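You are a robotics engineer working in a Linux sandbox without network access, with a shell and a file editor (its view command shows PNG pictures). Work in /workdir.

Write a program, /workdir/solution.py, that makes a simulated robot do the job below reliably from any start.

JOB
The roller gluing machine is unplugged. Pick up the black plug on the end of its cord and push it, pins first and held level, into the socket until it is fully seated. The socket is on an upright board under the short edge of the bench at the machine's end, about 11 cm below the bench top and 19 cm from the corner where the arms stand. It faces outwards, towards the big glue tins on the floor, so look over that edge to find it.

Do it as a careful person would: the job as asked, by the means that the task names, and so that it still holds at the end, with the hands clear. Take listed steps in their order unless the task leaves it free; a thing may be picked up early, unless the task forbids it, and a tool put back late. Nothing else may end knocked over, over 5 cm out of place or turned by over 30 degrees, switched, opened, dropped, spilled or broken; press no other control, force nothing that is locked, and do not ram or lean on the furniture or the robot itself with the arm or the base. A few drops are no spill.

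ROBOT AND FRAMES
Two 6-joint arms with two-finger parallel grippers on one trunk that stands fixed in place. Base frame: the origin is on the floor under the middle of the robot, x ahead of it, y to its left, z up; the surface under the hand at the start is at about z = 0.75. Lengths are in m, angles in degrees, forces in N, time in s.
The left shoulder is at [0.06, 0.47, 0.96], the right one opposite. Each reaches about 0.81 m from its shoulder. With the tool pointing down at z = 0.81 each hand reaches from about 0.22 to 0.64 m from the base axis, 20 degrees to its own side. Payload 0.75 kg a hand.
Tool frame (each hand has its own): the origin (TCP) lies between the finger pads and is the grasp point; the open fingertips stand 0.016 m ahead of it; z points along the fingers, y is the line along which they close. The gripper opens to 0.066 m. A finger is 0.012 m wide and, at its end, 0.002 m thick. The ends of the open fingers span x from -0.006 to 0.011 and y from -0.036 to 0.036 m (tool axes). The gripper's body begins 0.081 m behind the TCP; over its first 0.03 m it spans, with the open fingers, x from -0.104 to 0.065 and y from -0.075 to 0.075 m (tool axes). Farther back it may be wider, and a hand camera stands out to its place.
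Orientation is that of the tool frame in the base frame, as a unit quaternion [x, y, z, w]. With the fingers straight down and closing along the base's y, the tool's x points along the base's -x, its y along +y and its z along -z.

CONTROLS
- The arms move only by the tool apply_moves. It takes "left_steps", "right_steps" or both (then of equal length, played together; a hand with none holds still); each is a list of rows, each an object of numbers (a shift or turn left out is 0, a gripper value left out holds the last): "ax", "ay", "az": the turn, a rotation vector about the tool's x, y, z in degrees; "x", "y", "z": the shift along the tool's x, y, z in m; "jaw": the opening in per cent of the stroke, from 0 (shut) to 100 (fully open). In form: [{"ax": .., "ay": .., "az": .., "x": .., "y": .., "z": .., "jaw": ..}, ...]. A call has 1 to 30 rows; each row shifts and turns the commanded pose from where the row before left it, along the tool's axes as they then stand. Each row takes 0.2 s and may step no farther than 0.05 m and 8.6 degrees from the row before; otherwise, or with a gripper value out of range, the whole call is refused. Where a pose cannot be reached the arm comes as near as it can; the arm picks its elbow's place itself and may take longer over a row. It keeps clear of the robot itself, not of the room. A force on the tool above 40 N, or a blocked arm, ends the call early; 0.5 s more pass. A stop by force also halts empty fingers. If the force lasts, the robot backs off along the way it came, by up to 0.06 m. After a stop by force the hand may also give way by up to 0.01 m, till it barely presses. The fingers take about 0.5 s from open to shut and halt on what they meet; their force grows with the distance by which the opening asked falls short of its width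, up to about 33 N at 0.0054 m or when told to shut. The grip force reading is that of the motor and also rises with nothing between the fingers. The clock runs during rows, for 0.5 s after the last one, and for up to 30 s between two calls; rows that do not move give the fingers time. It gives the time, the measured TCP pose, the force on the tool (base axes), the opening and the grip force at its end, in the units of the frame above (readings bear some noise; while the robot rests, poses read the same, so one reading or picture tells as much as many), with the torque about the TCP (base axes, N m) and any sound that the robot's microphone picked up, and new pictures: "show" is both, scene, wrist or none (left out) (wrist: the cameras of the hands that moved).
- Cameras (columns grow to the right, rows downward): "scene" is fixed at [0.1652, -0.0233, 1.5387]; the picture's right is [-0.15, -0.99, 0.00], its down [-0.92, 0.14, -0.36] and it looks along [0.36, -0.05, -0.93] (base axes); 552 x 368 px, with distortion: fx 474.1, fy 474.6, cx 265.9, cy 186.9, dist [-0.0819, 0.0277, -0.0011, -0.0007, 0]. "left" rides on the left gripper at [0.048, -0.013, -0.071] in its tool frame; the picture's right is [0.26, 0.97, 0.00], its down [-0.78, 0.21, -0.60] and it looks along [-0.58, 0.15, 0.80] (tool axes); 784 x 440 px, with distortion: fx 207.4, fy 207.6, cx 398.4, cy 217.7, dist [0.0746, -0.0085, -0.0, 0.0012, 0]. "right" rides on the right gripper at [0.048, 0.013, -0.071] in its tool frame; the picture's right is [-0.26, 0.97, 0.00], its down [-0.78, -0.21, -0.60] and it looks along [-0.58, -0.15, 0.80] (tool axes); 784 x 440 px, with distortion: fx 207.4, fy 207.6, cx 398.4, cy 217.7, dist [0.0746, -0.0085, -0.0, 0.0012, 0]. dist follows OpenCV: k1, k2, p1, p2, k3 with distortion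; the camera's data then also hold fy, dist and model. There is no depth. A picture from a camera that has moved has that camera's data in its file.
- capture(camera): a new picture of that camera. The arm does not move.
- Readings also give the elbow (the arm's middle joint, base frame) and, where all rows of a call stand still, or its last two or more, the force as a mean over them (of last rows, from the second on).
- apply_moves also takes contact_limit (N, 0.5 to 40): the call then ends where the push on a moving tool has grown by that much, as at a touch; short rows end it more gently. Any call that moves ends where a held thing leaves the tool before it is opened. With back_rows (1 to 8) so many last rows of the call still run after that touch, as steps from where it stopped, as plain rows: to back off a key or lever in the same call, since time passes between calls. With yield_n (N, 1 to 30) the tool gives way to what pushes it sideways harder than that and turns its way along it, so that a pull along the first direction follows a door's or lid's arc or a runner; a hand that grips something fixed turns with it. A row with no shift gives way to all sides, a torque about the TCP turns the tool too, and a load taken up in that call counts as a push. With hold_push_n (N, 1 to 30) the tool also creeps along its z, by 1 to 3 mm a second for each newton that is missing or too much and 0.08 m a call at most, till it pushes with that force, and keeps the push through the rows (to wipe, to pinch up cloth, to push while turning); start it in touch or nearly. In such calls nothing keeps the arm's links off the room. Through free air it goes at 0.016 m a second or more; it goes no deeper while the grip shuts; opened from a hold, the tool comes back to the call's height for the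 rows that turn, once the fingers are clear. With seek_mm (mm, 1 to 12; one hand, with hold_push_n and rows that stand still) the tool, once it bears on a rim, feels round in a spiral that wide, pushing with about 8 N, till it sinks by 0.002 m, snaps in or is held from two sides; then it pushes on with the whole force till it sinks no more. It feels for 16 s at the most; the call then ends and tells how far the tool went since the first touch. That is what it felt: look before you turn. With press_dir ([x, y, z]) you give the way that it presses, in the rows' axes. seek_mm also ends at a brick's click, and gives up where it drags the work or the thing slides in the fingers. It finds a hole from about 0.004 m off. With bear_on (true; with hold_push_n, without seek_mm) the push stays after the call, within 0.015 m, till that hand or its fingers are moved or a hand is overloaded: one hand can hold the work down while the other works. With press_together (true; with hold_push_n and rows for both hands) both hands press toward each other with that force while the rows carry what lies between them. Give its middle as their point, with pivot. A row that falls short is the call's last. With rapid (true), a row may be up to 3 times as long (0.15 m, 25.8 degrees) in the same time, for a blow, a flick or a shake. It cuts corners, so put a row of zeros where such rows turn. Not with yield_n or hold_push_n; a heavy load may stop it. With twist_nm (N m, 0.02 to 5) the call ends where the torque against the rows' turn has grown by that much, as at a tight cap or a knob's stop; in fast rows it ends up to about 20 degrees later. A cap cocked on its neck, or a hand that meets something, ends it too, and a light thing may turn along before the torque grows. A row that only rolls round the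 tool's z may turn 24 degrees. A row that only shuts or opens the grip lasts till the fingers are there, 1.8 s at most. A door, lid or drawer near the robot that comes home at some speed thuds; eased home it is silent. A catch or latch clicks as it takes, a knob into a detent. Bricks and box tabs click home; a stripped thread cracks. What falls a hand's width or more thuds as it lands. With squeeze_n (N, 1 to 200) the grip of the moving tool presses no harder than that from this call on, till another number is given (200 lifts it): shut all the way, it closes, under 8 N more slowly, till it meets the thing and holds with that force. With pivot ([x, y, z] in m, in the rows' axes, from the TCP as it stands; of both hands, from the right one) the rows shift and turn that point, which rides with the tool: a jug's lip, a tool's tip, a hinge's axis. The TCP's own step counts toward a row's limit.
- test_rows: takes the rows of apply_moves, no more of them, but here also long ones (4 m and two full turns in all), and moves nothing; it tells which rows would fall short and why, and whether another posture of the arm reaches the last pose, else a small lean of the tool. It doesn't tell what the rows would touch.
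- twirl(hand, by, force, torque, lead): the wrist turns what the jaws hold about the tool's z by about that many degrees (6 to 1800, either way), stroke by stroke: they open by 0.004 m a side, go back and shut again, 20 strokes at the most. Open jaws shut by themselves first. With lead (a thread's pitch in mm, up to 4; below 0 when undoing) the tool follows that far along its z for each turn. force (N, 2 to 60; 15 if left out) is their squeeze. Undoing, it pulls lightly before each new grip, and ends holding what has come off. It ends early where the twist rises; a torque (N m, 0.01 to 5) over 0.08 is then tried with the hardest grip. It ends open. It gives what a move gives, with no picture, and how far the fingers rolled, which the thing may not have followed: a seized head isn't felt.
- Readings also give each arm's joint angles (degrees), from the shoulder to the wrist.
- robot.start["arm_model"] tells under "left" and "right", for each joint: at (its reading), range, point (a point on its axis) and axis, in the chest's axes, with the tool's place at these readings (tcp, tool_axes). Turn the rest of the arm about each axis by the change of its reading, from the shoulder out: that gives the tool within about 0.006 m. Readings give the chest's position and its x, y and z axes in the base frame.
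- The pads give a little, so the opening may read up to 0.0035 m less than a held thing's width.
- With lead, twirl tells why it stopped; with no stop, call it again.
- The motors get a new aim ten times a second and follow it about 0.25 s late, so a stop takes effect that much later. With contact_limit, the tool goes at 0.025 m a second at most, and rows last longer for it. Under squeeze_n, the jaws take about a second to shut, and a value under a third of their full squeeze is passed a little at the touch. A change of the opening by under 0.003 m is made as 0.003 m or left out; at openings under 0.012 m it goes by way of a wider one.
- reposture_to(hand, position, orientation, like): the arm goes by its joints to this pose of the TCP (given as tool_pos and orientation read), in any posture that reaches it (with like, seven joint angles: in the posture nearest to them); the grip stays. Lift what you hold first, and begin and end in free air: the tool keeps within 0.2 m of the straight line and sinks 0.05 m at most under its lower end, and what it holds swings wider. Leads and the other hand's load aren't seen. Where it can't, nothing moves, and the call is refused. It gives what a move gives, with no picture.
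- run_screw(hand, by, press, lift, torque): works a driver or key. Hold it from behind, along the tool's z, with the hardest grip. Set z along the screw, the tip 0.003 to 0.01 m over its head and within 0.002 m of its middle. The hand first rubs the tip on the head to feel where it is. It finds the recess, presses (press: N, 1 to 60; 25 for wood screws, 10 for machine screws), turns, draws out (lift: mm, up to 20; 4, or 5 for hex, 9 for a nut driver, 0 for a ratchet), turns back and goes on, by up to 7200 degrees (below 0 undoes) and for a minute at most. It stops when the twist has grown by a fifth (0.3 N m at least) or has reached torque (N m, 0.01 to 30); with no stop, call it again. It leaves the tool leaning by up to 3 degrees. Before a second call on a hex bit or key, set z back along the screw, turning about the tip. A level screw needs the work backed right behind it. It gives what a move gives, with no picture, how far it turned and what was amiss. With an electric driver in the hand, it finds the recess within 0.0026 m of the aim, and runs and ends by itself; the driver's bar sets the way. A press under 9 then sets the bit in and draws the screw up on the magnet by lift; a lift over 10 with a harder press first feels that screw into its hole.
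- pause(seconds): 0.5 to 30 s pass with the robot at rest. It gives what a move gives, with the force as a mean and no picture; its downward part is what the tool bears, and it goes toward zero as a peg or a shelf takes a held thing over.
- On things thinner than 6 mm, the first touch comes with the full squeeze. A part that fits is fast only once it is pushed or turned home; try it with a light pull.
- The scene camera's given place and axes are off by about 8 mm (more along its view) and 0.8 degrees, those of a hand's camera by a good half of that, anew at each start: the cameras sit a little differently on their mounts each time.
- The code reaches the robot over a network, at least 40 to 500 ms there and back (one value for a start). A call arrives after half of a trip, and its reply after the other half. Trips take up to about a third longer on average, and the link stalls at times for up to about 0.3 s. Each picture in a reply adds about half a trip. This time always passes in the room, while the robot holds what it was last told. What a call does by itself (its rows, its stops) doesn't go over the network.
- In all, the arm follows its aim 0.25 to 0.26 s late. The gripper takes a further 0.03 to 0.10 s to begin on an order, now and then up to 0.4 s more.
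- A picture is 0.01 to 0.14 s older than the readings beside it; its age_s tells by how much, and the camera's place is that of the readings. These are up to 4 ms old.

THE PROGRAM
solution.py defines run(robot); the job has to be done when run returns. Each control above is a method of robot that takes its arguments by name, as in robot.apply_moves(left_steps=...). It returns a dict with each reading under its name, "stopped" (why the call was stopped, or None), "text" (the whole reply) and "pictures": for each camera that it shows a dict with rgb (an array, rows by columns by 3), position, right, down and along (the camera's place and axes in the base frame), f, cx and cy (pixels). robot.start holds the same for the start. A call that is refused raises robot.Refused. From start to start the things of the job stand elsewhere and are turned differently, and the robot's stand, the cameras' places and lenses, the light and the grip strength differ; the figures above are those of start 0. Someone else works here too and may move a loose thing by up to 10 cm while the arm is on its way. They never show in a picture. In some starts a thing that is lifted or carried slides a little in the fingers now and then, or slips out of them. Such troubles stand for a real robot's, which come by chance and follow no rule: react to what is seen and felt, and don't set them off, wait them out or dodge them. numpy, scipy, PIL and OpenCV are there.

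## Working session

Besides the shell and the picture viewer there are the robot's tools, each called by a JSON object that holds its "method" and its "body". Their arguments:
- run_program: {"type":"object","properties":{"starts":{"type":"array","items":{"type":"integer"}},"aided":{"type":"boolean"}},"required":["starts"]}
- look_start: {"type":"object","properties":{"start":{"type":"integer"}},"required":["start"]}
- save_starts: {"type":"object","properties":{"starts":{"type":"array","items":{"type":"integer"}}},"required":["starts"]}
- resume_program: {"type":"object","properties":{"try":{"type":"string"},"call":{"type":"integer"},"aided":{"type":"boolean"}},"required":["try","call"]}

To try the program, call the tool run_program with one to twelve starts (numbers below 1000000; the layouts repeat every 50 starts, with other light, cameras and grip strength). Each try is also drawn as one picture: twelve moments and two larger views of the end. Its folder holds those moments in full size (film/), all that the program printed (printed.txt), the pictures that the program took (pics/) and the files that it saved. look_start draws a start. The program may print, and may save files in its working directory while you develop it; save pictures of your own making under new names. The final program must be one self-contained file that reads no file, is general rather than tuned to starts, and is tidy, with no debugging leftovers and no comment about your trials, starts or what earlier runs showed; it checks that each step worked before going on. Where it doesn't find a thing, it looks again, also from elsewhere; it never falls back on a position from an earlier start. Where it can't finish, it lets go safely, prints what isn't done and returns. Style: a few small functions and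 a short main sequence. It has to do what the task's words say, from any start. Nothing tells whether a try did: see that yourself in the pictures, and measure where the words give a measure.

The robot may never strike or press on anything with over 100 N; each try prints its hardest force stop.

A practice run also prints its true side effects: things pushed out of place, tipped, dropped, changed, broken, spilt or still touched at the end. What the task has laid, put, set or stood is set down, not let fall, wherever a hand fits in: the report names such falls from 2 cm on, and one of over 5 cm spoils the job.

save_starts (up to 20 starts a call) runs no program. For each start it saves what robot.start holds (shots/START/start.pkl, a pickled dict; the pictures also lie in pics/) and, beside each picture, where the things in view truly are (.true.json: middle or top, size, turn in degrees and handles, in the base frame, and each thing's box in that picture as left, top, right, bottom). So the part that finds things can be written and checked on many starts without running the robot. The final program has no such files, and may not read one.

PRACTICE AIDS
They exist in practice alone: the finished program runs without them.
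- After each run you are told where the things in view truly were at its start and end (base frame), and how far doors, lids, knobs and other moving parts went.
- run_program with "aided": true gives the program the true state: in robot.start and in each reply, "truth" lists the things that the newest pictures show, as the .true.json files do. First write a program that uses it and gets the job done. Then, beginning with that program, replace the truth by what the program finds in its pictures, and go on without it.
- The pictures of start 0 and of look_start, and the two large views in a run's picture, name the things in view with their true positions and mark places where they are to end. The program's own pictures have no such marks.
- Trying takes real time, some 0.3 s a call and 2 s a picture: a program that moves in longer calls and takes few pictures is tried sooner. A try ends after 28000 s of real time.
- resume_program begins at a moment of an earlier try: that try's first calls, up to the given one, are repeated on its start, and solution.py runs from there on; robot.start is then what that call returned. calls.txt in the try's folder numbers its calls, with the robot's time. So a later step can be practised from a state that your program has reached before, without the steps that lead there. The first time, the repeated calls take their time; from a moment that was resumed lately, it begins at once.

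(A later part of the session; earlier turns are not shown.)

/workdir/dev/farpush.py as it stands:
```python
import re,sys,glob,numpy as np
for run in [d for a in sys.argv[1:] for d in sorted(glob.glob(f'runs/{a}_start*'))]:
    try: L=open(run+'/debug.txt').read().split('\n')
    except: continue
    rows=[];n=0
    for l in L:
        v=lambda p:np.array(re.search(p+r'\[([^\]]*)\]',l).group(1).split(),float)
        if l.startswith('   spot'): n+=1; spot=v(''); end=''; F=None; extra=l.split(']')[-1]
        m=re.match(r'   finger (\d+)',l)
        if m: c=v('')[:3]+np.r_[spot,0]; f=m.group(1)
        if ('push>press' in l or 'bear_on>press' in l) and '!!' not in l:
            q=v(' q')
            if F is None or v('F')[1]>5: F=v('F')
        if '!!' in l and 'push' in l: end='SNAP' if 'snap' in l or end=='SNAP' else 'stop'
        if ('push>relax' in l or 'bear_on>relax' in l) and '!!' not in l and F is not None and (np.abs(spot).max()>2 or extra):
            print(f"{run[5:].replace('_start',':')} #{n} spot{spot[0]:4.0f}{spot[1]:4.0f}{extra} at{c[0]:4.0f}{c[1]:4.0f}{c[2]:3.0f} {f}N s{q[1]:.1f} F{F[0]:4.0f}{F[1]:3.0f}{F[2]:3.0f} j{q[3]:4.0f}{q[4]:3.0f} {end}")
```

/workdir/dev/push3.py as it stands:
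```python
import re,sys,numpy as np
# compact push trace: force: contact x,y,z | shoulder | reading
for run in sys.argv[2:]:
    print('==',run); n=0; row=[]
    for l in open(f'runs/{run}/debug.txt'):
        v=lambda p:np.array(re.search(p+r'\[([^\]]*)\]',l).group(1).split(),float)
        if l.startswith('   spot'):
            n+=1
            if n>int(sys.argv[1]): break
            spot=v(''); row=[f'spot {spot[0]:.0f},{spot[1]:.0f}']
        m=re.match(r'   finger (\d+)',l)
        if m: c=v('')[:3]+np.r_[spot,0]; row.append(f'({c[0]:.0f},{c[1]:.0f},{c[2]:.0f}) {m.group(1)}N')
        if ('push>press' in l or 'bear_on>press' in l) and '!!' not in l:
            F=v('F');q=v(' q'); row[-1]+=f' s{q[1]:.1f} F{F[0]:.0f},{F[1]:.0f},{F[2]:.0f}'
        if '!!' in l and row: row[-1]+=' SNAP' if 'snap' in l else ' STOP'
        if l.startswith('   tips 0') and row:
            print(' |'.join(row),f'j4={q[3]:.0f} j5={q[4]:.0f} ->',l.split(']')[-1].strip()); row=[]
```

```bash
cd /workdir && wc -l src/*.py && cat src/c_arm.py
```

```text
  111 src/a_geometry.py
  188 src/b_vision.py
  200 src/c_arm.py
  527 src/d_job.py
    9 src/x_setdown.py
   26 src/x_spots.py
   37 src/y_stress.py
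   53 src/z_debug.py
 1151 total


# ---------------------------------------------------------------- moving

STIFFNESS = np.array([2.8, 3.2, 4.0, 1.5, 2.0, 1.0])    # N m for each degree that a joint is off its aim
SAG = np.array([0.1, 0.9, -0.15, 0, 0.25, 0])           # degrees by which a joint rests beyond its aim
FRICTION = np.array([0.25, 1.35, 0.35, 0, 0.4, 0])      # degrees of aim that pass before a bending joint follows
JOINTS = [0, 1, 3, 4, 5, 6]
STRETCHED = 50


class Chain:
    """The kinematics of one arm."""

    def __init__(self, start, side):
        model = start["arm_model"][side]
        chest = pose(np.transpose(start["chest axes"]), start["chest position"])
        self.zero = np.array(model["at"])[JOINTS]
        self.low, self.high = np.array(model["range"])[JOINTS].T
        self.axes = unit(np.array(model["axis"])[JOINTS] @ chest[:3, :3].T)
        self.points = carry(chest, model["point"])[JOINTS]
        self.end = chest @ pose(Rotation.from_matrix(np.transpose(model["tool_axes"])).as_matrix(), model["tcp"])

    def forward(self, joints):
        """The tool's pose and the Jacobian."""
        link, axes, points = np.eye(4), [], []
        spins = Rotation.from_rotvec(self.axes * (joints - self.zero)[:, None], degrees=True).as_matrix()
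        for axis, point, spin in zip(self.axes, self.points, spins):
            axes.append(link[:3, :3] @ axis)
            points.append(carry(link, point))
            link = link @ pose(spin, point - spin @ point)
        tool = link @ self.end
        return tool, np.vstack([np.cross(axes, tool[:3, 3] - points).T, np.transpose(axes)])

    def solve(self, goal, joints):
        """The joints near the given ones that put the tool at goal, or None."""
        for _ in range(60):
            tool, jac = self.forward(joints)
            miss = np.r_[goal[:3, 3] - tool[:3, 3], Rotation.from_matrix(goal[:3, :3] @ tool[:3, :3].T).as_rotvec()]
            if np.abs(miss).max() < 1e-5:
                return joints
            step = np.degrees(np.linalg.solve(jac.T @ jac + 1e-5 * np.eye(6), jac.T @ miss))
            joints = joints + step * min(1, 20 / np.abs(step).max())
            joints[2] = max(joints[2], 3)
        return None

    def postures(self, goal):
        """All elbow-up postures for goal within the joints' ranges."""
        here, there = (np.degrees(np.arctan2(*(at[:3, 3] - self.points[0])[1::-1])) for at in (self.end, goal))
        first = self.solve(goal, np.array([self.zero[0] + self.axes[0, 2] * (there - here), 40, 70, 0, 50, 0]))
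        if first is None:
            return []
        both = [first, first * (1, 1, 1, 1, -1, 1) + (0, 0, 0, 180, 0, 180)]
        both = [(joints + 180) % 360 - 180 for joints in both]
        return [joints for joints in both if np.all((self.low < joints) & (joints < self.high))]


class Trouble(Exception):
    """A step did not work."""


def insist(worked, otherwise):
    if not worked:
        raise Trouble(otherwise)


class Arm(Chain):
    """One arm: moves planned in its joints, with their friction allowed for, and its hand's camera."""

    def __init__(self, robot, side):
        super().__init__(robot.start, side)
        self.robot, self.side = robot, side
        self.lead = np.array([FRICTION, -FRICTION]) - SAG
        self.mount, self.mount_score, self.brightest = None, 0, robot.start["pictures"][side]["rgb"]
        self.held, self.first_held, self.taken_at, self.clicked = None, None, None, False
        self.other, self.last_view, self.seen_from = None, None, None
        self.halt(robot.start)

    def note(self, reply):
        self.reply = reply
        axes = Rotation.from_quat(reply[self.side + "_orientation"]).as_matrix()
        self.tool = pose(axes, reply[self.side + "_tool_pos"])
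        self.width = reply[self.side + "_width"]
        self.force = np.array(reply.get(self.side + "_mean force") or reply[self.side + "_force"])
        angles = np.array(reply[self.side + "_joint angles"], float)[JOINTS]
        joints = self.solve(self.tool, angles)
        self.joints = angles if joints is None else joints

    def halt(self, reply):
        """At the start and after a stop of either arm, the rows count from where the tool stands, or, turned
        the same, from as near as the joints' ranges allow."""
        self.note(reply)
        self.sent = self.joints
        if np.any(self.joints > self.high):
            self.sent = self.nearest(self.tool, np.eye(4), np.minimum(self.joints, self.high), 0.01, place=0.1)

    def nearest(self, goal, held, joints, damping=0.1, slack=1e-6, place=3):
        """The joints near the given ones that bring what the tool holds nearest to goal.
        A millimetre off its place counts as so many degrees off its turn."""
        def misses(trial):
            miss = between(goal, self.forward(trial)[0] @ held)
            return np.r_[place * miss[:3] / MM, miss[3:], damping * (trial - joints)]

        low, high = self.low + 0.4, np.maximum(joints, self.high - 0.05 - np.maximum(self.lead[0], 0.2)) + slack
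        return least_squares(misses, np.clip(joints, low, high), bounds=(low, high), xtol=1e-6).x

    def drive(self, aims, jaw=None, rest=0, stride=0.04, **options):
        """Leads the joints' aims straight to new ones; tells whether the move ran to its end."""
        aims = np.clip(aims, self.low + 0.05, self.high - 0.05)
        for count in itertools.count(1):
            path = [self.forward(joints)[0] for joints in np.linspace(self.sent, aims, count + 1)]
            steps = np.array([between(a, b) for a, b in zip(path, path[1:])])
            if np.all(np.linalg.norm(steps.reshape(-1, 2, 3), axis=2) < (stride, 7.5)):
                break
        rows = [dict(zip(("x", "y", "z", "ax", "ay", "az"), map(float, step))) for step in steps] + [{}] * rest
        if jaw is not None:
            rows[0]["jaw"] = jaw
        for part in np.array_split(rows, (len(rows) + 29) // 30):
            self.note(self.robot.apply_moves(**{self.side + "_steps": list(part)}, **options))
            self.clicked |= "snap" in str(self.reply.get("heard"))
            if self.reply["stopped"]:
                self.other.halt(self.reply)
            if self.reply["stopped"] or "out of reach" in self.reply["text"]:
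                self.halt(self.reply)
                return False
        self.sent = aims
        return True

    def lead_to(self, joints, **options):
        """One move to these joints, aiming past them by what each joint is known to lag."""
        before, miss = self.joints, joints - self.joints
        there = np.abs(miss) < np.minimum(FRICTION, 0.08)
        done = self.drive(np.where(there, self.sent, joints + np.where(miss > 0, *self.lead)), **options)
        lag = np.clip(self.sent - self.joints, -2 * FRICTION - SAG, 2 * FRICTION - SAG)
        for lead, way in zip(self.lead, (1, -1)) if done else ():
            followed = way * (self.joints - before) > 0.1
            learnt = np.where(followed, (lead + lag) / 2, way * np.maximum(way * lead, way * lag))
            lead[:] = np.where(way * miss > 0.08, learnt, lead)
        return done

    def reach(self, joints, within=1.0, **options):
        """Moves to these joints and, given a tolerance (m), corrects till the tool rests that near.
        With the elbow nearly straight, friction alone can read as a blow, so it goes on there while it gains ground."""
        to_go = np.inf
        for _ in range(5):
            done = self.lead_to(joints, **options)
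            off = np.linalg.norm(between(self.tool, self.forward(joints)[0])[:3])
            before, to_go = to_go, np.abs(joints - self.joints)[:3].sum()
            if off < within if done else self.joints[2] > STRETCHED or to_go > before - 0.5:
                break
        return done or off < 0.004

    def go(self, goal, held=np.eye(4), near=None, damping=0.1, **options):
        """Moves what the tool holds to goal, in the posture that it has or in one near the given joints."""
        return self.reach(self.nearest(goal, held, self.joints if near is None else near, damping), **options)

    def press(self, goal, held, force):
        """Aims the joints so that what the tool holds, held up short of goal, pushes with the force (N).
        Each joint's friction is allowed for in the way that it would turn if the thing gave way, its range aside.
        The wrist stays as it was at the last look, since the readings' errors change as it turns."""
        joints = self.nearest(goal, held, np.r_[self.joints[:3], self.seen_from[3:]], 0.5)
        tool, jac = self.forward(joints)
        torques = jac.T @ np.r_[force, np.cross(tool[:3, :3] @ held[:3, 3], force)]
        onward = self.nearest(shift(*0.005 * unit(force)) @ goal, held, joints, 0.5, slack=2) - joints
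        return self.drive(joints + np.where(onward > -0.02, *self.lead) + torques / STIFFNESS, rest=2)

    def relax(self):
        return self.drive(self.joints - SAG, rest=1)

    def grip(self, jaw):
        self.drive(self.sent, jaw=jaw, rest=2)
        self.held = None

    def take(self, held, narrowest, widest):
        """Shuts the fingers on a thing at this pose in the tool's frame; tells whether they met it."""
        self.grip(0)
        if narrowest < self.width < widest:
            self.held, self.first_held, self.taken_at, self.clicked = held, held, self.joints, False
        return self.holds()

    def holds(self):
        return self.held is not None and self.width > 0.006

    def look(self, calibrate=False):
        """A picture from the hand. The open fingertips show how the camera really sits on the hand;
        each pixel's brightest value over all such pictures sets them off against a light ground."""
        self.drive(self.sent, show="wrist")
        picture = self.reply["pictures"][self.side]
        view = View(picture)
        if calibrate:
            self.brightest = np.maximum(self.brightest, picture["rgb"])
            tips = View({**picture, "rgb": self.brightest})
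            score, seen = tips.find(finger_shape(self.width, -20), self.tool, 0.018, (0.3, 0.3, 0.3))
            if score > self.mount_score:
                self.mount, self.mount_score = inv(seen) @ view.place, score
        if self.mount is not None:
            view.place = self.tool @ self.mount
        view.hidden = view.cover([carry(self.tool, part) for part in fingers(self.width, 16, -60)], 3)
        self.last_view, self.seen_from = view, self.joints
        return view
```

```bash
cd /workdir && cat src/d_job.py
```

```text
# ---------------------------------------------------------------- finding the socket and the plug

FACING = turn(x=-90)           # the socket faces +y; a plug turned like this has its cord up
HAND_OVER = turn(z=195)        # the plug upright, its cord towards the left hand
ON_BOTH_PINS = [turn(x=tilt) for tilt in (-45, 0, 25, 45)]                     # how the plug may rest on the bench
ON_ONE_PIN = [turn(x=tilt) @ turn(y=way * roll)
              for tilt, roll in ((24, 28), (18, 48), (5, 68), (-32, 35)) for way in (1, -1)]
TAKING, PLUGGING = (44, 50, 74, 75, 44, 110), (38, 33, 95, 46, 20, -61)        # postures of the left arm
RESTING = np.array([4, -16, 118, 0, 77, 4])
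RAISING = np.array([0, -12, 0, 0, 0, 0])
SURVEY = turn(z=45) @ turn(y=160) @ shift(0.03, 0, -0.13)                      # the right tool, looking at the origin


def find_socket(left):
    """Looks back under the bench's edge, from further places if need be."""
    guesses = [shift(x, y, BENCH - 0.11) @ FACING
               for x in np.arange(0.33, 0.64, 0.025) for y in np.arange(-0.12, 0.12, 0.015)]
    for place in ((0.46, 0.13, 0.75), (0.40, 0.14, 0.72), (0.52, 0.14, 0.72), (0.46, 0.19, 0.78)):
        left.go(shift(*place) @ turn(x=-15) @ HAND_OVER @ boot_grip(50, 30), near=TAKING, jaw=100)
        view = left.look(calibrate=True)
        score, socket = best(view.find(SOCKET, at, 0.015, (5, 5, 5)) for at in view.search(SOCKET, guesses, 16, keep=3))
        if score > 0.6:
            return socket
    raise Trouble("the socket was not found")


def bench_corner(socket):
    return socket[:2, 3] - (0.19, 0)


def right_way_round(view, corner, plug):
    """The body looks the same end for end. The boot tells which end is which, and cannot point into the bench."""
    def evidence(at):
        _, tilt, roll = Rotation.from_matrix(at[:3, :3]).as_euler("ZXY", degrees=True)
        in_bench = tilt + abs(roll) / 4 > 36 and carry(at, BOOT)[:, 1].max() < corner[1] - 0.008
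        return boot_showing(view, at) - 0.6 * in_bench

    other = plug @ turn(z=180)
    return other if evidence(other) > evidence(plug) + 0.15 else plug


def plug_on_bench(view, corner, spots, spread, expected=None, least=0.55):
    """The plug in a view of the bench, as expected or resting anyhow at one of the spots; or None."""
    turns = [turn(z=yaw) @ stance for yaw in range(0, 360, 20) for stance in ON_BOTH_PINS + ON_ONE_PIN]
    fits = [view.find(PLUG, shift(*spot), spread, (15, 6, 10), turns) for spot in spots]
    if expected is not None:
        score, plug = view.find(PLUG, expected, 0.025, (8, 8, 8))
        fits.append((score + 0.05, plug))
    score, plug = best((score - ((at[2, 3] - LYING) / 0.06) ** 2, at) for score, at in fits)
    return right_way_round(view, corner, plug) if score > least else None


def find_plug(robot, left, right, corner):
    """The plug as the right hand sees it from near, and a test for what stands round it.
    The scene camera only tells where to look first."""
    scene = View(robot.capture(camera="scene")["pictures"]["scene"])
    scene.hidden = scene.cover([carry(arm.tool, HAND) for arm in (left, right)])
    seen = plug_on_bench(scene, corner, dark_spots(scene, corner), 0.008, least=0.35)
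    spots = [shift(*corner + step, LYING) for step in itertools.product((0.1, 0.2), (-0.06, -0.17))]
    for spot in spots if seen is None else [seen] + spots:
        right.go(shift(*spot[:3, 3]) @ SURVEY, near=(45, 40, 70, 0, 60, 0), damping=0.01, jaw=100)
        view = right.look(calibrate=True)
        nearby = [at for at in dark_spots(view, corner) if np.linalg.norm(at - spot[:3, 3]) < 0.13]
        plug = plug_on_bench(view, corner, nearby, 0.025, seen if spot is seen else None)
        if plug is not None:
            if spot is seen and np.linalg.norm((plug - seen)[:2, 3]) < 0.05:
                scene.place = shift(*(plug - seen)[:3, 3]) @ scene.place
            return plug, clutter_test(scene, corner, plug[:3, 3])
    raise Trouble("the plug was not found")


def follow(view, shape, guess, spread, name):
    """A thing that should be near the guess; searched for more widely if it is not."""
    found = view.find(shape, guess, spread, (5, 5, 5))
    if found[0] < 0.65:
        turns = [turn(*by) for by in itertools.product((-14, 0, 14), repeat=3) if np.count_nonzero(by) < 3]
        score, at = view.find(shape, guess, spread + 0.008, (8, 8, 8), turns)
        found = best([found, (score - 0.05, at)])
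    if found[0] < 0.5:
        raise Trouble(f"the {name} is not where it should be")
    return found[1]


# ---------------------------------------------------------------- picking the plug up and handing it over

BODY_GRIPS = [*itertools.product((-60, -45, -30, 0, 10, 20, 30, 45, 60, 72), (0, -12, 12, -25, 25)),
              *itertools.product((15, 30), (-70, 70))]


def body_grip(lean, side, flip):
    """The right tool in the plug's frame: across the body, leaning away from the cord, from behind or from a side.
    From far round a side it takes the body's nose, clear of the pins."""
    axes = turn(y=side) @ turn(x=-lean) @ aim((0, 0, -1), (0, flip, 0))
    return shift(y=0.005 if abs(side) < 45 else 0.014) @ axes @ shift(-0.003, 0, -0.007)


def boot_grip(rise, swing):
    """The left tool in the plug's frame: across the cord's boot, slanting towards the body."""
    along = (turn(y=-swing) @ turn(x=rise))[:3, :3] @ (0, 0, -1)
    return shift(0, -0.0235, 0) @ aim(along, (0, 1, 0)) @ shift(-0.008, 0, -0.016)


def usable_boot_grips(left, socket):
    """The best grip first. The farther the socket, the more the hand has to point along the arm;
    pointing more than that takes the wrist towards its stops."""
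    grips = []
    for grip, spare in ((boot_grip(50, 30), 3), (boot_grip(46, 35), 3), (boot_grip(43, 42), -np.inf)):
        joints = left.nearest(socket @ shift(z=0.02), inv(grip), PLUGGING, 0.01)
        if joints[3] % 180 < 140 if grips else left.high[1] - joints[1] > spare:
            grips.append(grip)
    return grips


def choose_meeting(left, socket, grip):
    """Where the plug changes hands: over the bench's end, and well within the left arm's reach."""
    for nearer, yaw in ((0.06, 0), (0.075, 5), (0.09, 10), (0.105, 15)):
        meeting = shift(socket[0, 3] - nearer, socket[1, 3] - 0.10, BENCH + 0.07) @ turn(z=yaw) @ HAND_OVER
        if left.high[1] - left.nearest(meeting, inv(grip), TAKING, 0.01)[1] > 7:
            break
    return meeting


def strain(joints):
    """How hard a posture is on the arm: 0 when it is well within its reach."""
    _, shoulder, elbow, _, wrist, roll = joints
    return np.maximum(0, (shoulder - 67, 45 - elbow, 18 - elbow, 15 - wrist, abs(roll) - 165)) @ (9, 0.6, 3, 3, 3)


def crowding(cluttered, tool):
    """How low the hand's corners and open fingertips hang over the bench and over the things on it."""
    corners, tips = carry(tool, HAND_CORNERS), carry(tool, OPEN_TIPS)
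    height, lowest_tip = (corners[:, 2] - BENCH) / MM, (tips[:, 2].min() - BENCH) / MM
    over_things = 0.5 * cluttered(corners) @ np.maximum(170 - height, 0)
    return over_things + 2 * max(0, 60 - height.min()) + 20 * max(0, 30 - height.min(), 8 - lowest_tip)


def rated_postures(arm, tool, cluttered):
    return [(strain(joints) + crowding(cluttered, tool), joints) for joints in arm.postures(tool)]


def cord_up(plug):
    return plug[2, 1] < -0.4


def destinations(plug, meeting, lean, side, flip):
    """Where a grip can take the plug: a cost, the pose, and whether it changes hands there.
    A grip that leaves the left hand no room only serves to put the plug where a better grip reaches it."""
    if abs(side) > 45:
        return [(0, shift(-0.06, 0, 0.02) @ meeting @ turn(x=-6) @ turn(y=-side / 3), True)]
    tightness = max(0, 20 - lean - side / 4) * (3 if flip > 0 else 1.25)
    if tightness <= 30:
        return [(tightness, meeting @ turn(y=-side / 3), True)]
    nearer = shift(*meeting[:3, 3] + (-0.04, 0.02, -0.02))
    stance = turn(z=-60) @ turn(x=-45) if cord_up(plug) else turn(z=heading(plug, 0) + 10) @ turn(x=12)
    return [(100 + abs(yaw), nearer @ turn(z=yaw) @ stance, False) for yaw in (0, -30, 30)]


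def choose_body_grip(right, plug, cluttered, meeting, wound):
    """The grip, the postures for taking and giving, and whether the plug changes hands. The cord unwinds on the way."""
    choices = []
    for (lean, side), flip in itertools.product(BODY_GRIPS, (1, -1)):
        grip, slant = body_grip(lean, side, flip), 9 * abs(side) ** 0.5 + 0.2 * abs(lean - 25)
        for tightness, goal, changes_hands in destinations(plug, meeting, lean, side, flip):
            unwind = heading(goal, wound) - heading(plug, wound)
            ends = [rated_postures(right, at @ grip, cluttered) for at in (plug, goal)]
            for (taking, take), (giving, give) in itertools.product(*ends):
                winds = abs((give - take) @ (1, 0, 0, 0, 0, -1) - unwind) > 180
                choices.append((slant + tightness + taking + giving + 90 * winds, grip, take, give, changes_hands))
    insist(choices, "the plug is out of reach")
    return min(choices, key=lambda choice: choice[0])[1:]


def hover(right, tool, posture, height):
    """Takes the open hand to a height over this pose; gives the view from there."""
    insist(right.go(shift(z=height) @ tool, near=posture, stride=0.02), "the right hand met something")
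    return right.look(calibrate=True)


def carry_low(right, joints):
    """Takes the plug to these joints, level and low over the bench."""
    height = right.forward(joints)[0][2, 3]
    for step in np.linspace(right.joints, joints, 4)[1:]:
        tool, jac = right.forward(step)
        rise = max(height - tool[2, 3], BENCH + 0.05 - carry(tool, HAND_CORNERS)[:, 2].min())
        step[1] += np.degrees(rise / jac[2, 1])
        insist(right.holds() and right.reach(step, stride=0.02) and right.holds(), "the plug left the right hand")


def pick_up(right, plug, cluttered, corner, meeting, wound):
    """Takes the plug by its body and holds it out. It plans anew if the plug looks otherwise from near."""
    for _ in range(3):
        grip, take, give, changes_hands = choose_body_grip(right, plug, cluttered, meeting, wound)
        _p('grip', _grip(grip), take, give, changes_hands)
        right.reach(take + RAISING)
        view = hover(right, plug @ grip, take, 0.05)
        planned, plug = plug, plug_on_bench(view, corner, [plug[:3, 3]], 0.012, plug)
        insist(plug is not None, "the plug is not where it was")
        if np.linalg.norm(between(planned, plug)[3:]) < 18:
            break
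        right.reach(right.joints + RAISING)
    plug = follow(hover(right, plug @ grip, take, 0.02), PLUG, plug, 0.006, "plug")
    insist(right.go(plug @ grip, within=0.002, stride=0.015), "the right hand met something")
    across = np.abs(grip[:3, 1]) @ np.ptp(BODY, axis=0)
    insist(right.take(inv(grip), 0.022, across + 0.004), "the plug was not gripped")
    insist(right.go(shift(z=0.04) @ right.tool, stride=0.015), "the plug was not lifted")
    carry_low(right, give)
    if not changes_hands:
        right.taken_at = right.joints
        raise Trouble("the plug had to be put within better reach")


def plug_on_offer(view, right, guess, spread):
    """The plug between the right fingers or on the bench, as the left hand sees it."""
    in_front = fingers(right.width + 0.001, 16, -60) if right.holds() else []
    shape = PLUG + [(carry(inv(right.held), part), None) for part in in_front]
    turns = [turn(z=yaw) @ turn(x=tilt) for yaw in (-7, 0, 7) for tilt in (-16, -8, 0, 8, 16)]
    score, plug = view.find(shape, guess, spread, (6, 6, 6), turns)
    return plug if score > 0.65 else follow(view, shape, guess, spread + 0.01, "plug")


def check_hold(left, grip, degrees):
    """Sees how the plug sits in the left hand, which has to be within so many degrees of the grip."""
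    insist(left.holds(), "the plug left the left hand")
    left.held = inv(left.tool) @ follow(left.look(), PLUG, left.tool @ left.held, 0.006, "plug")
    _p('   held', between(inv(grip), left.held) * (1e3, 1e3, 1e3, 1, 1, 1))
    insist(np.linalg.norm(between(inv(grip), left.held)[3:]) < degrees, "the plug sits askew in the left hand")


def take_boot(left, right, plug, grip, posture):
    """The left hand closes in on the plug, picture by picture, and takes it by the boot.
    The fingers come narrow and from above, so that their tips do not catch a cord that curls sideways."""
    for back, spread, jaw in ((0.08, 0.05, 100), (0.045, 0.012, 38), (0.02, 0.006, 38)):
        done = left.go(plug @ grip @ shift(0.007, 0, -back), near=posture, damping=0.01, stride=back / 2, jaw=jaw)
        insist(done, "the left hand met something")
        plug = plug_on_offer(left.look(calibrate=back > 0.05), right, plug, spread)
    for _ in range(4):
        insist(left.go(plug @ grip, within=0.001, stride=0.01), "the left hand met something")
        plug = plug_on_offer(left.look(), right, plug, 0.004)
        _p('   boot', between(plug @ grip, left.tool) * (1e3, 1e3, 1e3, 1, 1, 1))
        if np.linalg.norm(between(plug @ grip, left.tool)[:3]) < 0.0025:
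            break
    insist(left.take(inv(left.tool) @ plug, 0.008, 0.012), "the boot was not gripped")


def direct_grip(left, plug, cluttered, grips):
    """If the plug's boot points up within the left hand's easy reach, a grip and a posture for it; else None."""
    for grip in grips if cord_up(plug) else ():
        for cost, posture in rated_postures(left, plug @ grip, cluttered):
            if cost < 40 and posture[2] > 42:
                return grip, posture
    return None


def fetch(left, right, plug, cluttered, corner, meeting, wound, grips):
    """Gets the plug into the left hand, as a rule by way of the right one; gives the grip."""
    direct = direct_grip(left, plug, cluttered, grips)
    grip, posture = direct or (grips[0], TAKING)
    _p('DIRECT', direct and direct[1])
    if direct:
        for arm, joints in ((right, RESTING), (left, left.joints + RAISING), (left, posture + RAISING)):
            insist(arm.reach(joints), "a hand met something")
        take_boot(left, right, plug, grip, posture)
    else:
        pick_up(right, plug, cluttered, corner, meeting, wound)
        take_boot(left, right, right.tool @ right.held, grip, posture)
        right.grip(100)
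        right.go(right.tool @ shift(z=-0.06))
        right.reach(RESTING)
    check_hold(left, grip, 15)
    return grip


def set_down(arm, corner):
    """Lowers the held plug on to the bench, clear of its edges and turned as it was taken:
    turned otherwise, its cord would twist it over."""
    plug = arm.forward(arm.taken_at)[0] @ arm.first_held
    x, y = corner + (0.07, -0.05) - plug[:2, 3]
    plug = shift(max(x, 0), min(y, 0), BENCH - carry(plug, np.vstack([BODY] + PINS))[:, 2].min()) @ plug
    if np.abs(arm.joints - arm.taken_at).max() > 3 or max(x, -y) > 0:
        arm.reach(arm.taken_at + RAISING / 2, stride=0.02)
    arm.go(shift(z=-0.003) @ plug, arm.held, stride=0.01)


def clear_hands(left, right, socket):
    """Puts a held plug back on the bench, and takes both hands up and away, open."""
    if left.tool[2, 3] < BENCH:
        left.go(shift(y=0.05) @ left.tool, damping=0.5, stride=0.01)
        left.go(shift(z=0.16) @ left.tool, stride=0.02)
    for arm, jaw in ((left, 45), (right, 100)):
        if arm.holds():
            set_down(arm, bench_corner(socket))
        arm.grip(jaw)
        arm.go(arm.tool @ shift(z=-0.05), damping=0.5, stride=0.015)
        arm.reach(arm.joints + RAISING)
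        arm.reach(RESTING)


# ---------------------------------------------------------------- plugging in

ENTRIES = np.array([(-0.2, 0), (-0.2, -0.6), (0.5, 0), (-0.9, 0), (-0.2, 0.8)]) * MM        # aims at the holes
CLOSE_FIT = (2, 2, 1.5, 1.5, 1, 1)        # pixels within which edges count, round by round, when the guess is good


def plug_in_fingers(view, left):
    """The plug held by its boot. Between flat pads it swings two ways but hardly slides, unless the picture says so."""
    guess, pads = left.tool @ left.held, GRIPPED @ aim((0, 1, 0), left.held[1, :3])
    shape = [(carry(inv(pads), part), weight) for part, weight in PLUG]
    score, at = view.fit(shape, guess @ pads, guess @ pads, (0.0002, 0.0005, 0.0005, 2, 0.5, 3), CLOSE_FIT)
    _p('   pads', round(score, 2), between(guess @ pads, at) * (1e3, 1e3, 1e3, 1, 1, 1))
    slid_score, slid = view.find(PLUG, guess, 0.004, (5, 5, 5))
    score, plug = best([(score, at @ inv(pads)), (slid_score - 0.07, slid)])
    return plug if score > 0.55 else follow(view, PLUG, guess, 0.004, "plug")


def track(view, socket):
    """The socket with its holes hidden. Its rim alone tells its pose poorly, so it is held to the last sight."""
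    score, at = view.fit(SOCKET, socket, socket, [0.001] * 3 + [0.3] * 3, CLOSE_FIT)
    _p('   track', round(score, 2), between(socket, at) * (1e3, 1e3, 1e3, 1, 1, 1))
    return at if score > 0.6 else follow(view, SOCKET, socket, 0.004, "socket")


def sight(left, socket, spread=None):
    """Sees the held plug and the socket in one picture; gives the socket and the pin tips' shift and turn from it."""
    insist(left.holds(), "the plug left the left hand")
    view = left.look()
    plug = plug_in_fingers(view, left)
    left.held = inv(left.tool) @ plug
    view.hidden |= view.cover([carry(plug, part) for part in [BODY, BOOT] + PINS], 3)
    socket = follow(view, SOCKET, socket, spread, "socket") if spread else track(view, socket)
    _p('   tips', between(socket, plug @ PIN_TIPS) * (1e3, 1e3, 1e3, 1, 1, 1), _depth())
    return socket, between(socket, plug @ PIN_TIPS)


def least_yaw(left):
    """The plug may have rolled between the pads.
    Turned less than this about its cord, it would take the hand into the bench's edge."""
    along = left.held[2, :3]
    return np.degrees(np.arctan2(along[0], -along[2])) - 45


def line_up(left, socket, miss, entry):
    """Steers the pin tips to the mouths of the holes, picture by picture; gives the last sight."""
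    for _ in range(10):
        yaw = max(0, least_yaw(left))
        gap, lined_up = miss[2], np.hypot(*miss[:2] - entry) < 0.002 and np.linalg.norm(miss[3:] - (0, yaw, 0)) < 6
        if gap < (0.0008 if lined_up else -0.003):
            break
        goal = shift(*entry, -0.0015 if lined_up and gap < 0.003 else max(0.6 * gap - 0.001, 0.001)) @ turn(y=yaw)
        left.go(socket @ goal, left.held @ PIN_TIPS, damping=0.1 if gap > 0.008 else 0.5, stride=0.01)
        socket, miss = sight(left, socket)
    return socket, miss


def urge(left, socket, miss, entry, force):
    """Pushes the pins in, or draws them out, and gives a new sight. Once the holes' mouths guide them, the plug rolls
    between the pads, and the hand keeps the boot behind them. Past the mouths it pushes along the line down to them,
    the steeper the more the plug noses down."""
    past_mouths, pitch = miss[2] < -0.003, np.clip(miss[3], 0, 6)
    tips = shift(*miss[:2] if past_mouths else entry, miss[2])
    if miss[2] > -0.0012:
        goal, held = tips @ turn(y=max(0, least_yaw(left))), PIN_TIPS
        way = socket[:3, :3] @ (0, 0, -1)
    else:
        goal = tips @ inv(PIN_TIPS) @ GRIPPED
        held = GRIPPED @ turn(x=-miss[3] * (force < 0), y=-max(miss[4], least_yaw(left)))
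        way = (socket @ turn(y=miss[4]))[:3, :3] @ (0, 0.7 + 0.11 * pitch if past_mouths else 0.2 * pitch, -1)
    left.press(socket @ goal, left.held @ held, force * way)
    _p('   force', force)
    return sight(left, socket)


def slide_in(left, socket, miss, entry):
    """Pushes ever harder while the plug stays about level, and draws back if that fails;
    gives the socket, and whether the pins now bear the plug."""
    for force in (3, 5, 7, 9, 11, 13, 15, 18):
        guided = miss[2] < (-0.002 if force <= 11 and miss[3] < 2.5 else -0.003)
        if miss[2] > -0.009 and (force <= 7 or guided) and miss[3] < 7.5:
            socket, miss = urge(left, socket, miss, entry, force)
    for force in (-3, -6, -9, -12) if miss[2] > -0.0065 else ():
        if miss[2] < -0.003:
            socket, miss = urge(left, socket, miss, entry, force)
    return socket, miss[2] < -0.004


def bring(left, socket, rise, gap):
    """Takes the pin tips to a height over the holes and a distance from the socket's face."""
    goal = shift(0, gap, rise) @ socket @ turn(y=max(0, least_yaw(left)))
    insist(left.go(goal, left.held @ PIN_TIPS, stride=0.012), "the plug was not carried")


def approach(left, socket):
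    """Comes from above and afar, so that no joint has to turn back against its friction near the holes; gives the last
    sight. If the cord lies across the socket, it goes round and down close by the bench's edge, to brush it aside."""
    for _ in range(4):
        for rise, gap, spread in ((0.04, 0.06, 0.03), (0.015, 0.03, 0.01), (0.005, 0.014, 0.01)):
            bring(left, socket, rise, gap)
            socket, miss = sight(left, socket, spread)
            _p('   cord', cord_across(left.last_view, socket))
        if not cord_across(left.last_view, socket):
            insist(np.linalg.norm(miss[3:]) < 12, "the plug cannot be held square to the socket")
            return socket, miss
        for rise, gap in ((0.04, 0.11), (0.2, 0.1), (0.2, 0.015), (0.06, 0.012)):
            bring(left, socket, rise, gap)
    raise Trouble("the cord lies across the socket")


def start_pins(left, socket, grip):
    """Carries the plug down close by the bench's edge, which keeps a loop of cord back, and gets its pins in."""
    past_edge = left.nearest(shift(0, 0.063, 0.16) @ socket, left.held, PLUGGING, 0.01)
    for joints in (left.joints, past_edge):
        insist(left.reach(joints + RAISING / 2, stride=0.02), "the plug was not carried")
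    check_hold(left, grip, 22)
    bring(left, socket, 0.06, 0.03)
    for entry in ENTRIES:
        socket, miss = line_up(left, *approach(left, socket), entry)
        socket, entered = slide_in(left, socket, miss, entry)
        if entered:
            return socket
        left.go(socket @ shift(z=0.015), left.held @ PIN_TIPS, damping=0.5, stride=0.01)
    raise Trouble("the pins did not go into the holes")


def inspect(left, socket):
    """The socket, and how far the back of the plug in it stands off its face. Looks from farther back if need be."""
    for _ in range(3):
        view = left.look()
        fingers_alone = view.hidden
        view.hidden = view.hidden | view.cover([carry(socket, block((-20, 20), (-45, 22), (0, 42), 5))])
        seen = view.find(SOCKET, socket, 0.01, (3, 3, 3))[1]
        view.hidden = fingers_alone
        guesses = [seen @ shift(z=z) for z in np.arange(0.012, 0.03, 0.003)]
        score, plug = best(view.fit(PLUG, at, at, (0.0005, 0.001, 0.003, 2, 2, 2), (2, 1.5, 1, 1)) for at in guesses)
        _p('   tips', round(score, 2), between(seen, plug @ PIN_TIPS) * (1e3, 1e3, 1e3, 1, 1, 1), _depth())
        if score > 0.45:
            return seen, between(seen, plug)[2] + 0.012
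        left.go(shift(0, 0.012, 0.005) @ left.tool, damping=0.5)
    raise Trouble("the plug did not stay in the socket")


def bear_on(left, spot, tip, way):
    """Pushes ever harder till the plug clicks. What the push is felt to gain sideways is taken off the next one."""
    first, aside = None, np.zeros(3)
    for force in (6, 12, 17, 20, 22, 24, 26, 28, 30):
        off = between(spot, left.tool @ tip)
        _p('   finger', force, off * (1e3, 1e3, 1e3, 1, 1, 1), aside, left.lead[:, 1:3].ravel())
        if np.hypot(*off[:2]) > 0.01 or not left.press(spot @ shift(z=off[2]), tip, force * way - aside) or left.clicked:
            break
        first = left.force if first is None else first
        aside += 0.5 * np.cross(way, np.cross(first - left.force, way))
    left.relax()


def push(left, socket, tip, back):
    """Pushes on the plug's back with shut fingertips, as near its middle as the arm reaches and towards its pins,
    and backs off open."""
    farthest = left.forward(left.nearest(socket @ shift(z=back), tip, left.joints, 0.2))[0] @ tip
    spot = socket @ shift(*np.clip(between(socket, farthest)[:2], (-0.004, -0.01), 0.004))
    _p('   spot', between(socket, spot)[:2] * 1000)
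    left.grip(0)
    if left.width > 0.003:
        left.grip(100)
    else:
        left.go(spot @ shift(z=back + 0.003), tip, within=0.002, stride=0.01, damping=0.2)
        bear_on(left, spot, tip, unit(carry(socket, (0, 0, -0.008)) - carry(spot, (0, 0, back))))
    left.go(shift(-0.005, 0.025, 0.01) @ left.tool, stride=0.01, damping=0.5)
    left.grip(100)


def fingertips(grip):
    """The shut fingertips in the tool's frame, with the socket's axes in a push. The hand points as it did in the grip,
    but not too far sideways, and is rolled so that it clears the bench."""
    along = min(grip[:3, 2], boot_grip(42, 38)[:3, 2], key=lambda way: way[0])
    return inv(aim(along, (0, 1, 1)) @ shift(0.002, 0, -0.016))


def press_home(left, socket, tip):
    """Lets go of the boot, which lies too far from the pins' line for a firm push, and pushes the plug's back."""
    left.relax()
    left.grip(45)
    left.go(shift(-0.015, 0.04, 0.015) @ left.tool, stride=0.01, damping=0.5)
    left.go(socket @ shift(0, -0.01, 0.065), tip, damping=0.2, jaw=100)
    socket, back = inspect(left, socket)
    for _ in range(8):
        left.go(socket @ shift(z=0.056), tip, stride=0.01, damping=0.01)
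        socket, back = inspect(left, socket)
        push(left, socket, tip, back)
        socket, back = inspect(left, socket)
        if left.clicked and back < 0.028:
            return
    raise Trouble("the plug is in the socket but did not click home")


def fetch_and_start(robot, left, right, socket, grips):
    """Gets the pins into the socket; after a mishap it clears the hands and begins again."""
    corner, meeting = bench_corner(socket), choose_meeting(left, socket, grips[0])
    wound = 150        # within half a turn of this heading, the plug turns without putting a loop in its cord
    for tries_left in range(8, -1, -1):
        plug, cluttered = find_plug(robot, left, right, corner)
        wound = (heading(plug, wound) + heading(meeting, wound)) / 2
        try:
            grip = fetch(left, right, plug, cluttered, corner, meeting, wound, grips)
            return start_pins(left, socket, grip)
        except Trouble as trouble:
            _p('TROUBLE', trouble)
            if not tries_left:
                raise
            print(f"Once more: {trouble}.")
            clear_hands(left, right, socket)
            socket = find_socket(left)


def run(robot):
    left, right = Arm(robot, "left"), Arm(robot, "right")
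    left.other, right.other, socket = right, left, None
    try:
        right.reach(RESTING)
        socket = find_socket(left)
        grips = usable_boot_grips(left, socket)
        socket = fetch_and_start(robot, left, right, socket, grips)
        press_home(left, socket, fingertips(grips[0]))
        left.go(shift(-0.03, 0.06, 0.08) @ left.tool, damping=0.5)
        print("The plug is seated in the socket.")
    except (Trouble, robot.Refused) as trouble:
        print(f"The plug is not seated: {trouble}.")
        clear_hands(left, right, socket)
```

```bash
cd /workdir && diff -r src_081 src; python dev/farpush.py 089; python dev/push3.py 8 089_start829 | head -120
```

```text
diff -r src_081/c_arm.py src/c_arm.py
76c76
<         self.other, self.last_view = None, None
---
>         self.other, self.last_view, self.seen_from = None, None, None
83a84
>         self.force = np.array(reply.get(self.side + "_mean force") or reply[self.side + "_force"])
89,90c90,91
<         """At the start and after a stop of either arm, the rows count from where the tool stands, or as near as
<         the joints' ranges allow."""
---
>         """At the start and after a stop of either arm, the rows count from where the tool stands, or, turned
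>         the same, from as near as the joints' ranges allow."""
94c95
<             self.sent = self.nearest(self.tool, np.eye(4), np.minimum(self.joints, self.high))
---
>             self.sent = self.nearest(self.tool, np.eye(4), np.minimum(self.joints, self.high), 0.01, place=0.1)
96,97c97,99
<     def nearest(self, goal, held, joints, damping=0.1, slack=1e-6):
<         """The joints near the given ones that bring what the tool holds nearest to goal, its place before its turn."""
---
>     def nearest(self, goal, held, joints, damping=0.1, slack=1e-6, place=3):
>         """The joints near the given ones that bring what the tool holds nearest to goal.
>         A millimetre off its place counts as so many degrees off its turn."""
100c102
<             return np.r_[3 * miss[:3] / MM, miss[3:], damping * (trial - joints)]
---
>             return np.r_[place * miss[:3] / MM, miss[3:], damping * (trial - joints)]
157,158c159,161
<         Each joint's friction is allowed for in the way that it would turn if the thing gave way, its range aside."""
<         joints = self.nearest(goal, held, self.joints, 0.5)
---
>         Each joint's friction is allowed for in the way that it would turn if the thing gave way, its range aside.
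>         The wrist stays as it was at the last look, since the readings' errors change as it turns."""
>         joints = self.nearest(goal, held, np.r_[self.joints[:3], self.seen_from[3:]], 0.5)
196c199
<         self.last_view = view
---
>         self.last_view, self.seen_from = view, self.joints
diff -r src_081/d_job.py src/d_job.py
441a442,454
> def bear_on(left, spot, tip, way):
>     """Pushes ever harder till the plug clicks. What the push is felt to gain sideways is taken off the next one."""
>     first, aside = None, np.zeros(3)
>     for force in (6, 12, 17, 20, 22, 24, 26, 28, 30):
>         off = between(spot, left.tool @ tip)
>         _p('   finger', force, off * (1e3, 1e3, 1e3, 1, 1, 1), aside, left.lead[:, 1:3].ravel())
>         if np.hypot(*off[:2]) > 0.01 or not left.press(spot @ shift(z=off[2]), tip, force * way - aside) or left.clicked:
>             break
>         first = left.force if first is None else first
>         aside += 0.5 * np.cross(way, np.cross(first - left.force, way))
>     left.relax()
> 
> 
444c457
<     ever harder till it clicks, and backs off open."""
---
>     and backs off open."""
447d459
<     way = unit(carry(socket, (0, 0, -0.008)) - carry(spot, (0, 0, back)))
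454,459c466
<         for force in (6, 12, 17, 20, 22, 24, 26, 28, 30):
<             off = between(spot, left.tool @ tip)
<             _p('   finger', force, off * (1e3, 1e3, 1e3, 1, 1, 1))
<             if np.hypot(*off[:2]) > 0.01 or not left.press(spot @ shift(z=off[2]), tip, force * way) or left.clicked:
<                 break
<         left.relax()
---
>         bear_on(left, spot, tip, unit(carry(socket, (0, 0, -0.008)) - carry(spot, (0, 0, back))))
479c486
<         left.go(socket @ shift(z=0.056), tip, stride=0.01, damping=0.2)
---
>         left.go(socket @ shift(z=0.056), tip, stride=0.01, damping=0.01)
089:459 #1 spot  -4  -6 at   2 -14 30 30N s69.7 F   1 23 16 j 103  3 
089:459 #2 spot  -4  -9 at  -1 -14 28 24N s69.9 F   4 28  5 j 114  5 SNAP
089:609 #1 spot  -4  -6 at   1 -13 30 22N s70.3 F   5 27  4 j 110  5 SNAP
089:809 #1 spot  -4  -6 at   7 -15 34 22N s69.9 F   2 28 16 j 106  5 
089:809 #2 spot  -4  -8 at  -2 -14 28 24N s69.7 F   3 30 10 j 119  4 SNAP
089:829 #1 spot  -3  -4 at   2 -13 30 20N s69.2 F   1 24 13 j -46 -4 
089:829 #2 spot  -3  -5 at   2 -13 29 22N s69.1 F  -2 28 15 j -44 -4 
089:829 #3 spot  -3  -5 at   4 -13 28 26N s69.6 F  -2 32  7 j -37 -5 
089:829 #4 spot  -4  -5 at   4 -14 28 26N s69.4 F  -3 29 14 j -43 -4 
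089:829 #5 spot  -3  -5 at   3 -13 28 22N s69.2 F  -1 26 14 j -43 -4 
089:829 #6 spot  -4  -5 at   2 -14 28 30N s69.2 F  -1 31 13 j -41 -4 
089:829 #7 spot  -4  -6 at   2 -14 27 24N s69.3 F  -3 24 14 j -41 -4 
089:829 #8 spot  -4  -6 at   4 -16 26 26N s69.2 F  -2 34 12 j -42 -4 
089:859 #1 spot  -4  -5 at  -3  -9 31 20N s69.7 F  -0 36 14 j 128  5 stop
089:859 #2 spot  -4  -8 at  -4 -11 28 28N s69.9 F   3 28  9 j 120  4 SNAP
089:909 #1 spot  -4  -6 at   3 -14 31 30N s70.0 F   1 23 16 j -74 -2 
089:909 #2 spot  -4  -9 at  -2  -9 35 30N s70.4 F   0 26 17 j -50 -4 
089:909 #3 spot  -4 -10 at  -2 -10 31 30N s70.5 F  -0 27 18 j -60 -5 
089:909 #4 spot  -4 -10 at  -9  -7 32 30N s70.3 F   2  9  2 j -64 -4 
089:909 #5 spot  -4 -10 at  -0 -11 31 30N s70.6 F   2 23 13 j -60 -4 
089:909 #6 spot  -4  -9 at   0 -12 29 30N s70.5 F   0 24 18 j -66 -4 
089:909 #7 spot  -4  -9 at   3 -15 28 28N s70.5 F   2 26 14 j -66 -4 SNAP
== 089_start829
spot -3,-4 |(-4,-4,36) 6N s69.2 F-2,10,11 |(-3,-7,33) 12N s69.2 F-2,18,13 |(-1,-10,30) 17N s69.2 F1,24,13 |(2,-13,30) 20N j4=-46 j5=-4 -> 
spot -3,-5 |(-5,-6,32) 6N s69.1 F-3,13,13 |(-5,-7,30) 12N s69.1 F-1,20,14 |(-2,-10,30) 17N s69.1 F-2,26,15 |(0,-12,29) 20N s69.1 F-2,28,15 |(2,-13,29) 22N j4=-44 j5=-4 -> 
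spot -3,-5 |(-4,-4,33) 6N s69.5 F-0,6,6 |(-1,-9,30) 12N s69.6 F-3,23,14 |(2,-10,29) 17N s69.6 F-1,25,10 |(3,-11,28) 20N s69.6 F-3,34,11 |(3,-11,28) 22N s69.6 F-2,33,8 |(3,-12,28) 24N s69.6 F-2,32,7 |(4,-13,28) 26N j4=-37 j5=-5 -> 
spot -4,-5 |(-6,-6,33) 6N s69.2 F-4,12,12 |(-6,-6,30) 12N s69.3 F-3,21,15 |(-2,-9,29) 17N s69.3 F-2,22,13 |(-0,-10,29) 20N s69.3 F-3,28,14 |(1,-12,28) 22N s69.4 F-2,27,15 |(2,-13,28) 24N s69.4 F-3,29,14 |(4,-14,28) 26N j4=-43 j5=-4 -> 
spot -3,-5 |(-4,-4,33) 6N s69.3 F-3,10,11 |(-4,-8,29) 12N s69.3 F-1,18,12 |(-1,-10,28) 17N s69.2 F-0,21,13 |(1,-12,28) 20N s69.2 F-1,26,14 |(3,-13,28) 22N j4=-43 j5=-4 -> 
spot -4,-5 |(-5,-6,32) 6N s69.2 F-1,9,10 |(-4,-8,29) 12N s69.2 F-1,17,10 |(-4,-8,29) 17N s69.2 F-1,20,11 |(-4,-9,29) 20N s69.2 F-2,24,13 |(-3,-9,28) 22N s69.2 F-1,28,12 |(-2,-10,28) 24N s69.2 F-2,28,13 |(-2,-10,28) 26N s69.2 F-2,31,14 |(1,-13,28) 28N s69.2 F-1,31,13 |(2,-14,28) 30N j4=-41 j5=-4 -> 
spot -4,-6 |(-6,-7,32) 6N s69.0 F-4,12,13 |(-5,-10,28) 12N s69.2 F-2,20,14 |(-0,-12,28) 17N s69.2 F-2,22,13 |(-0,-12,27) 20N s69.3 F-2,25,16 |(2,-13,27) 22N s69.3 F-3,24,14 |(2,-14,27) 24N j4=-41 j5=-4 -> 
spot -4,-6 |(-5,-6,32) 6N s69.2 F0,5,6 |(-3,-10,28) 12N s69.2 F-2,20,14 |(-2,-11,28) 17N s69.2 F-2,24,13 |(-1,-12,28) 20N s69.1 F-2,29,11 |(-1,-12,27) 22N s69.3 F-2,31,11 |(0,-12,27) 24N s69.2 F-2,34,12 |(4,-16,26) 26N j4=-42 j5=-4 -> 
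```

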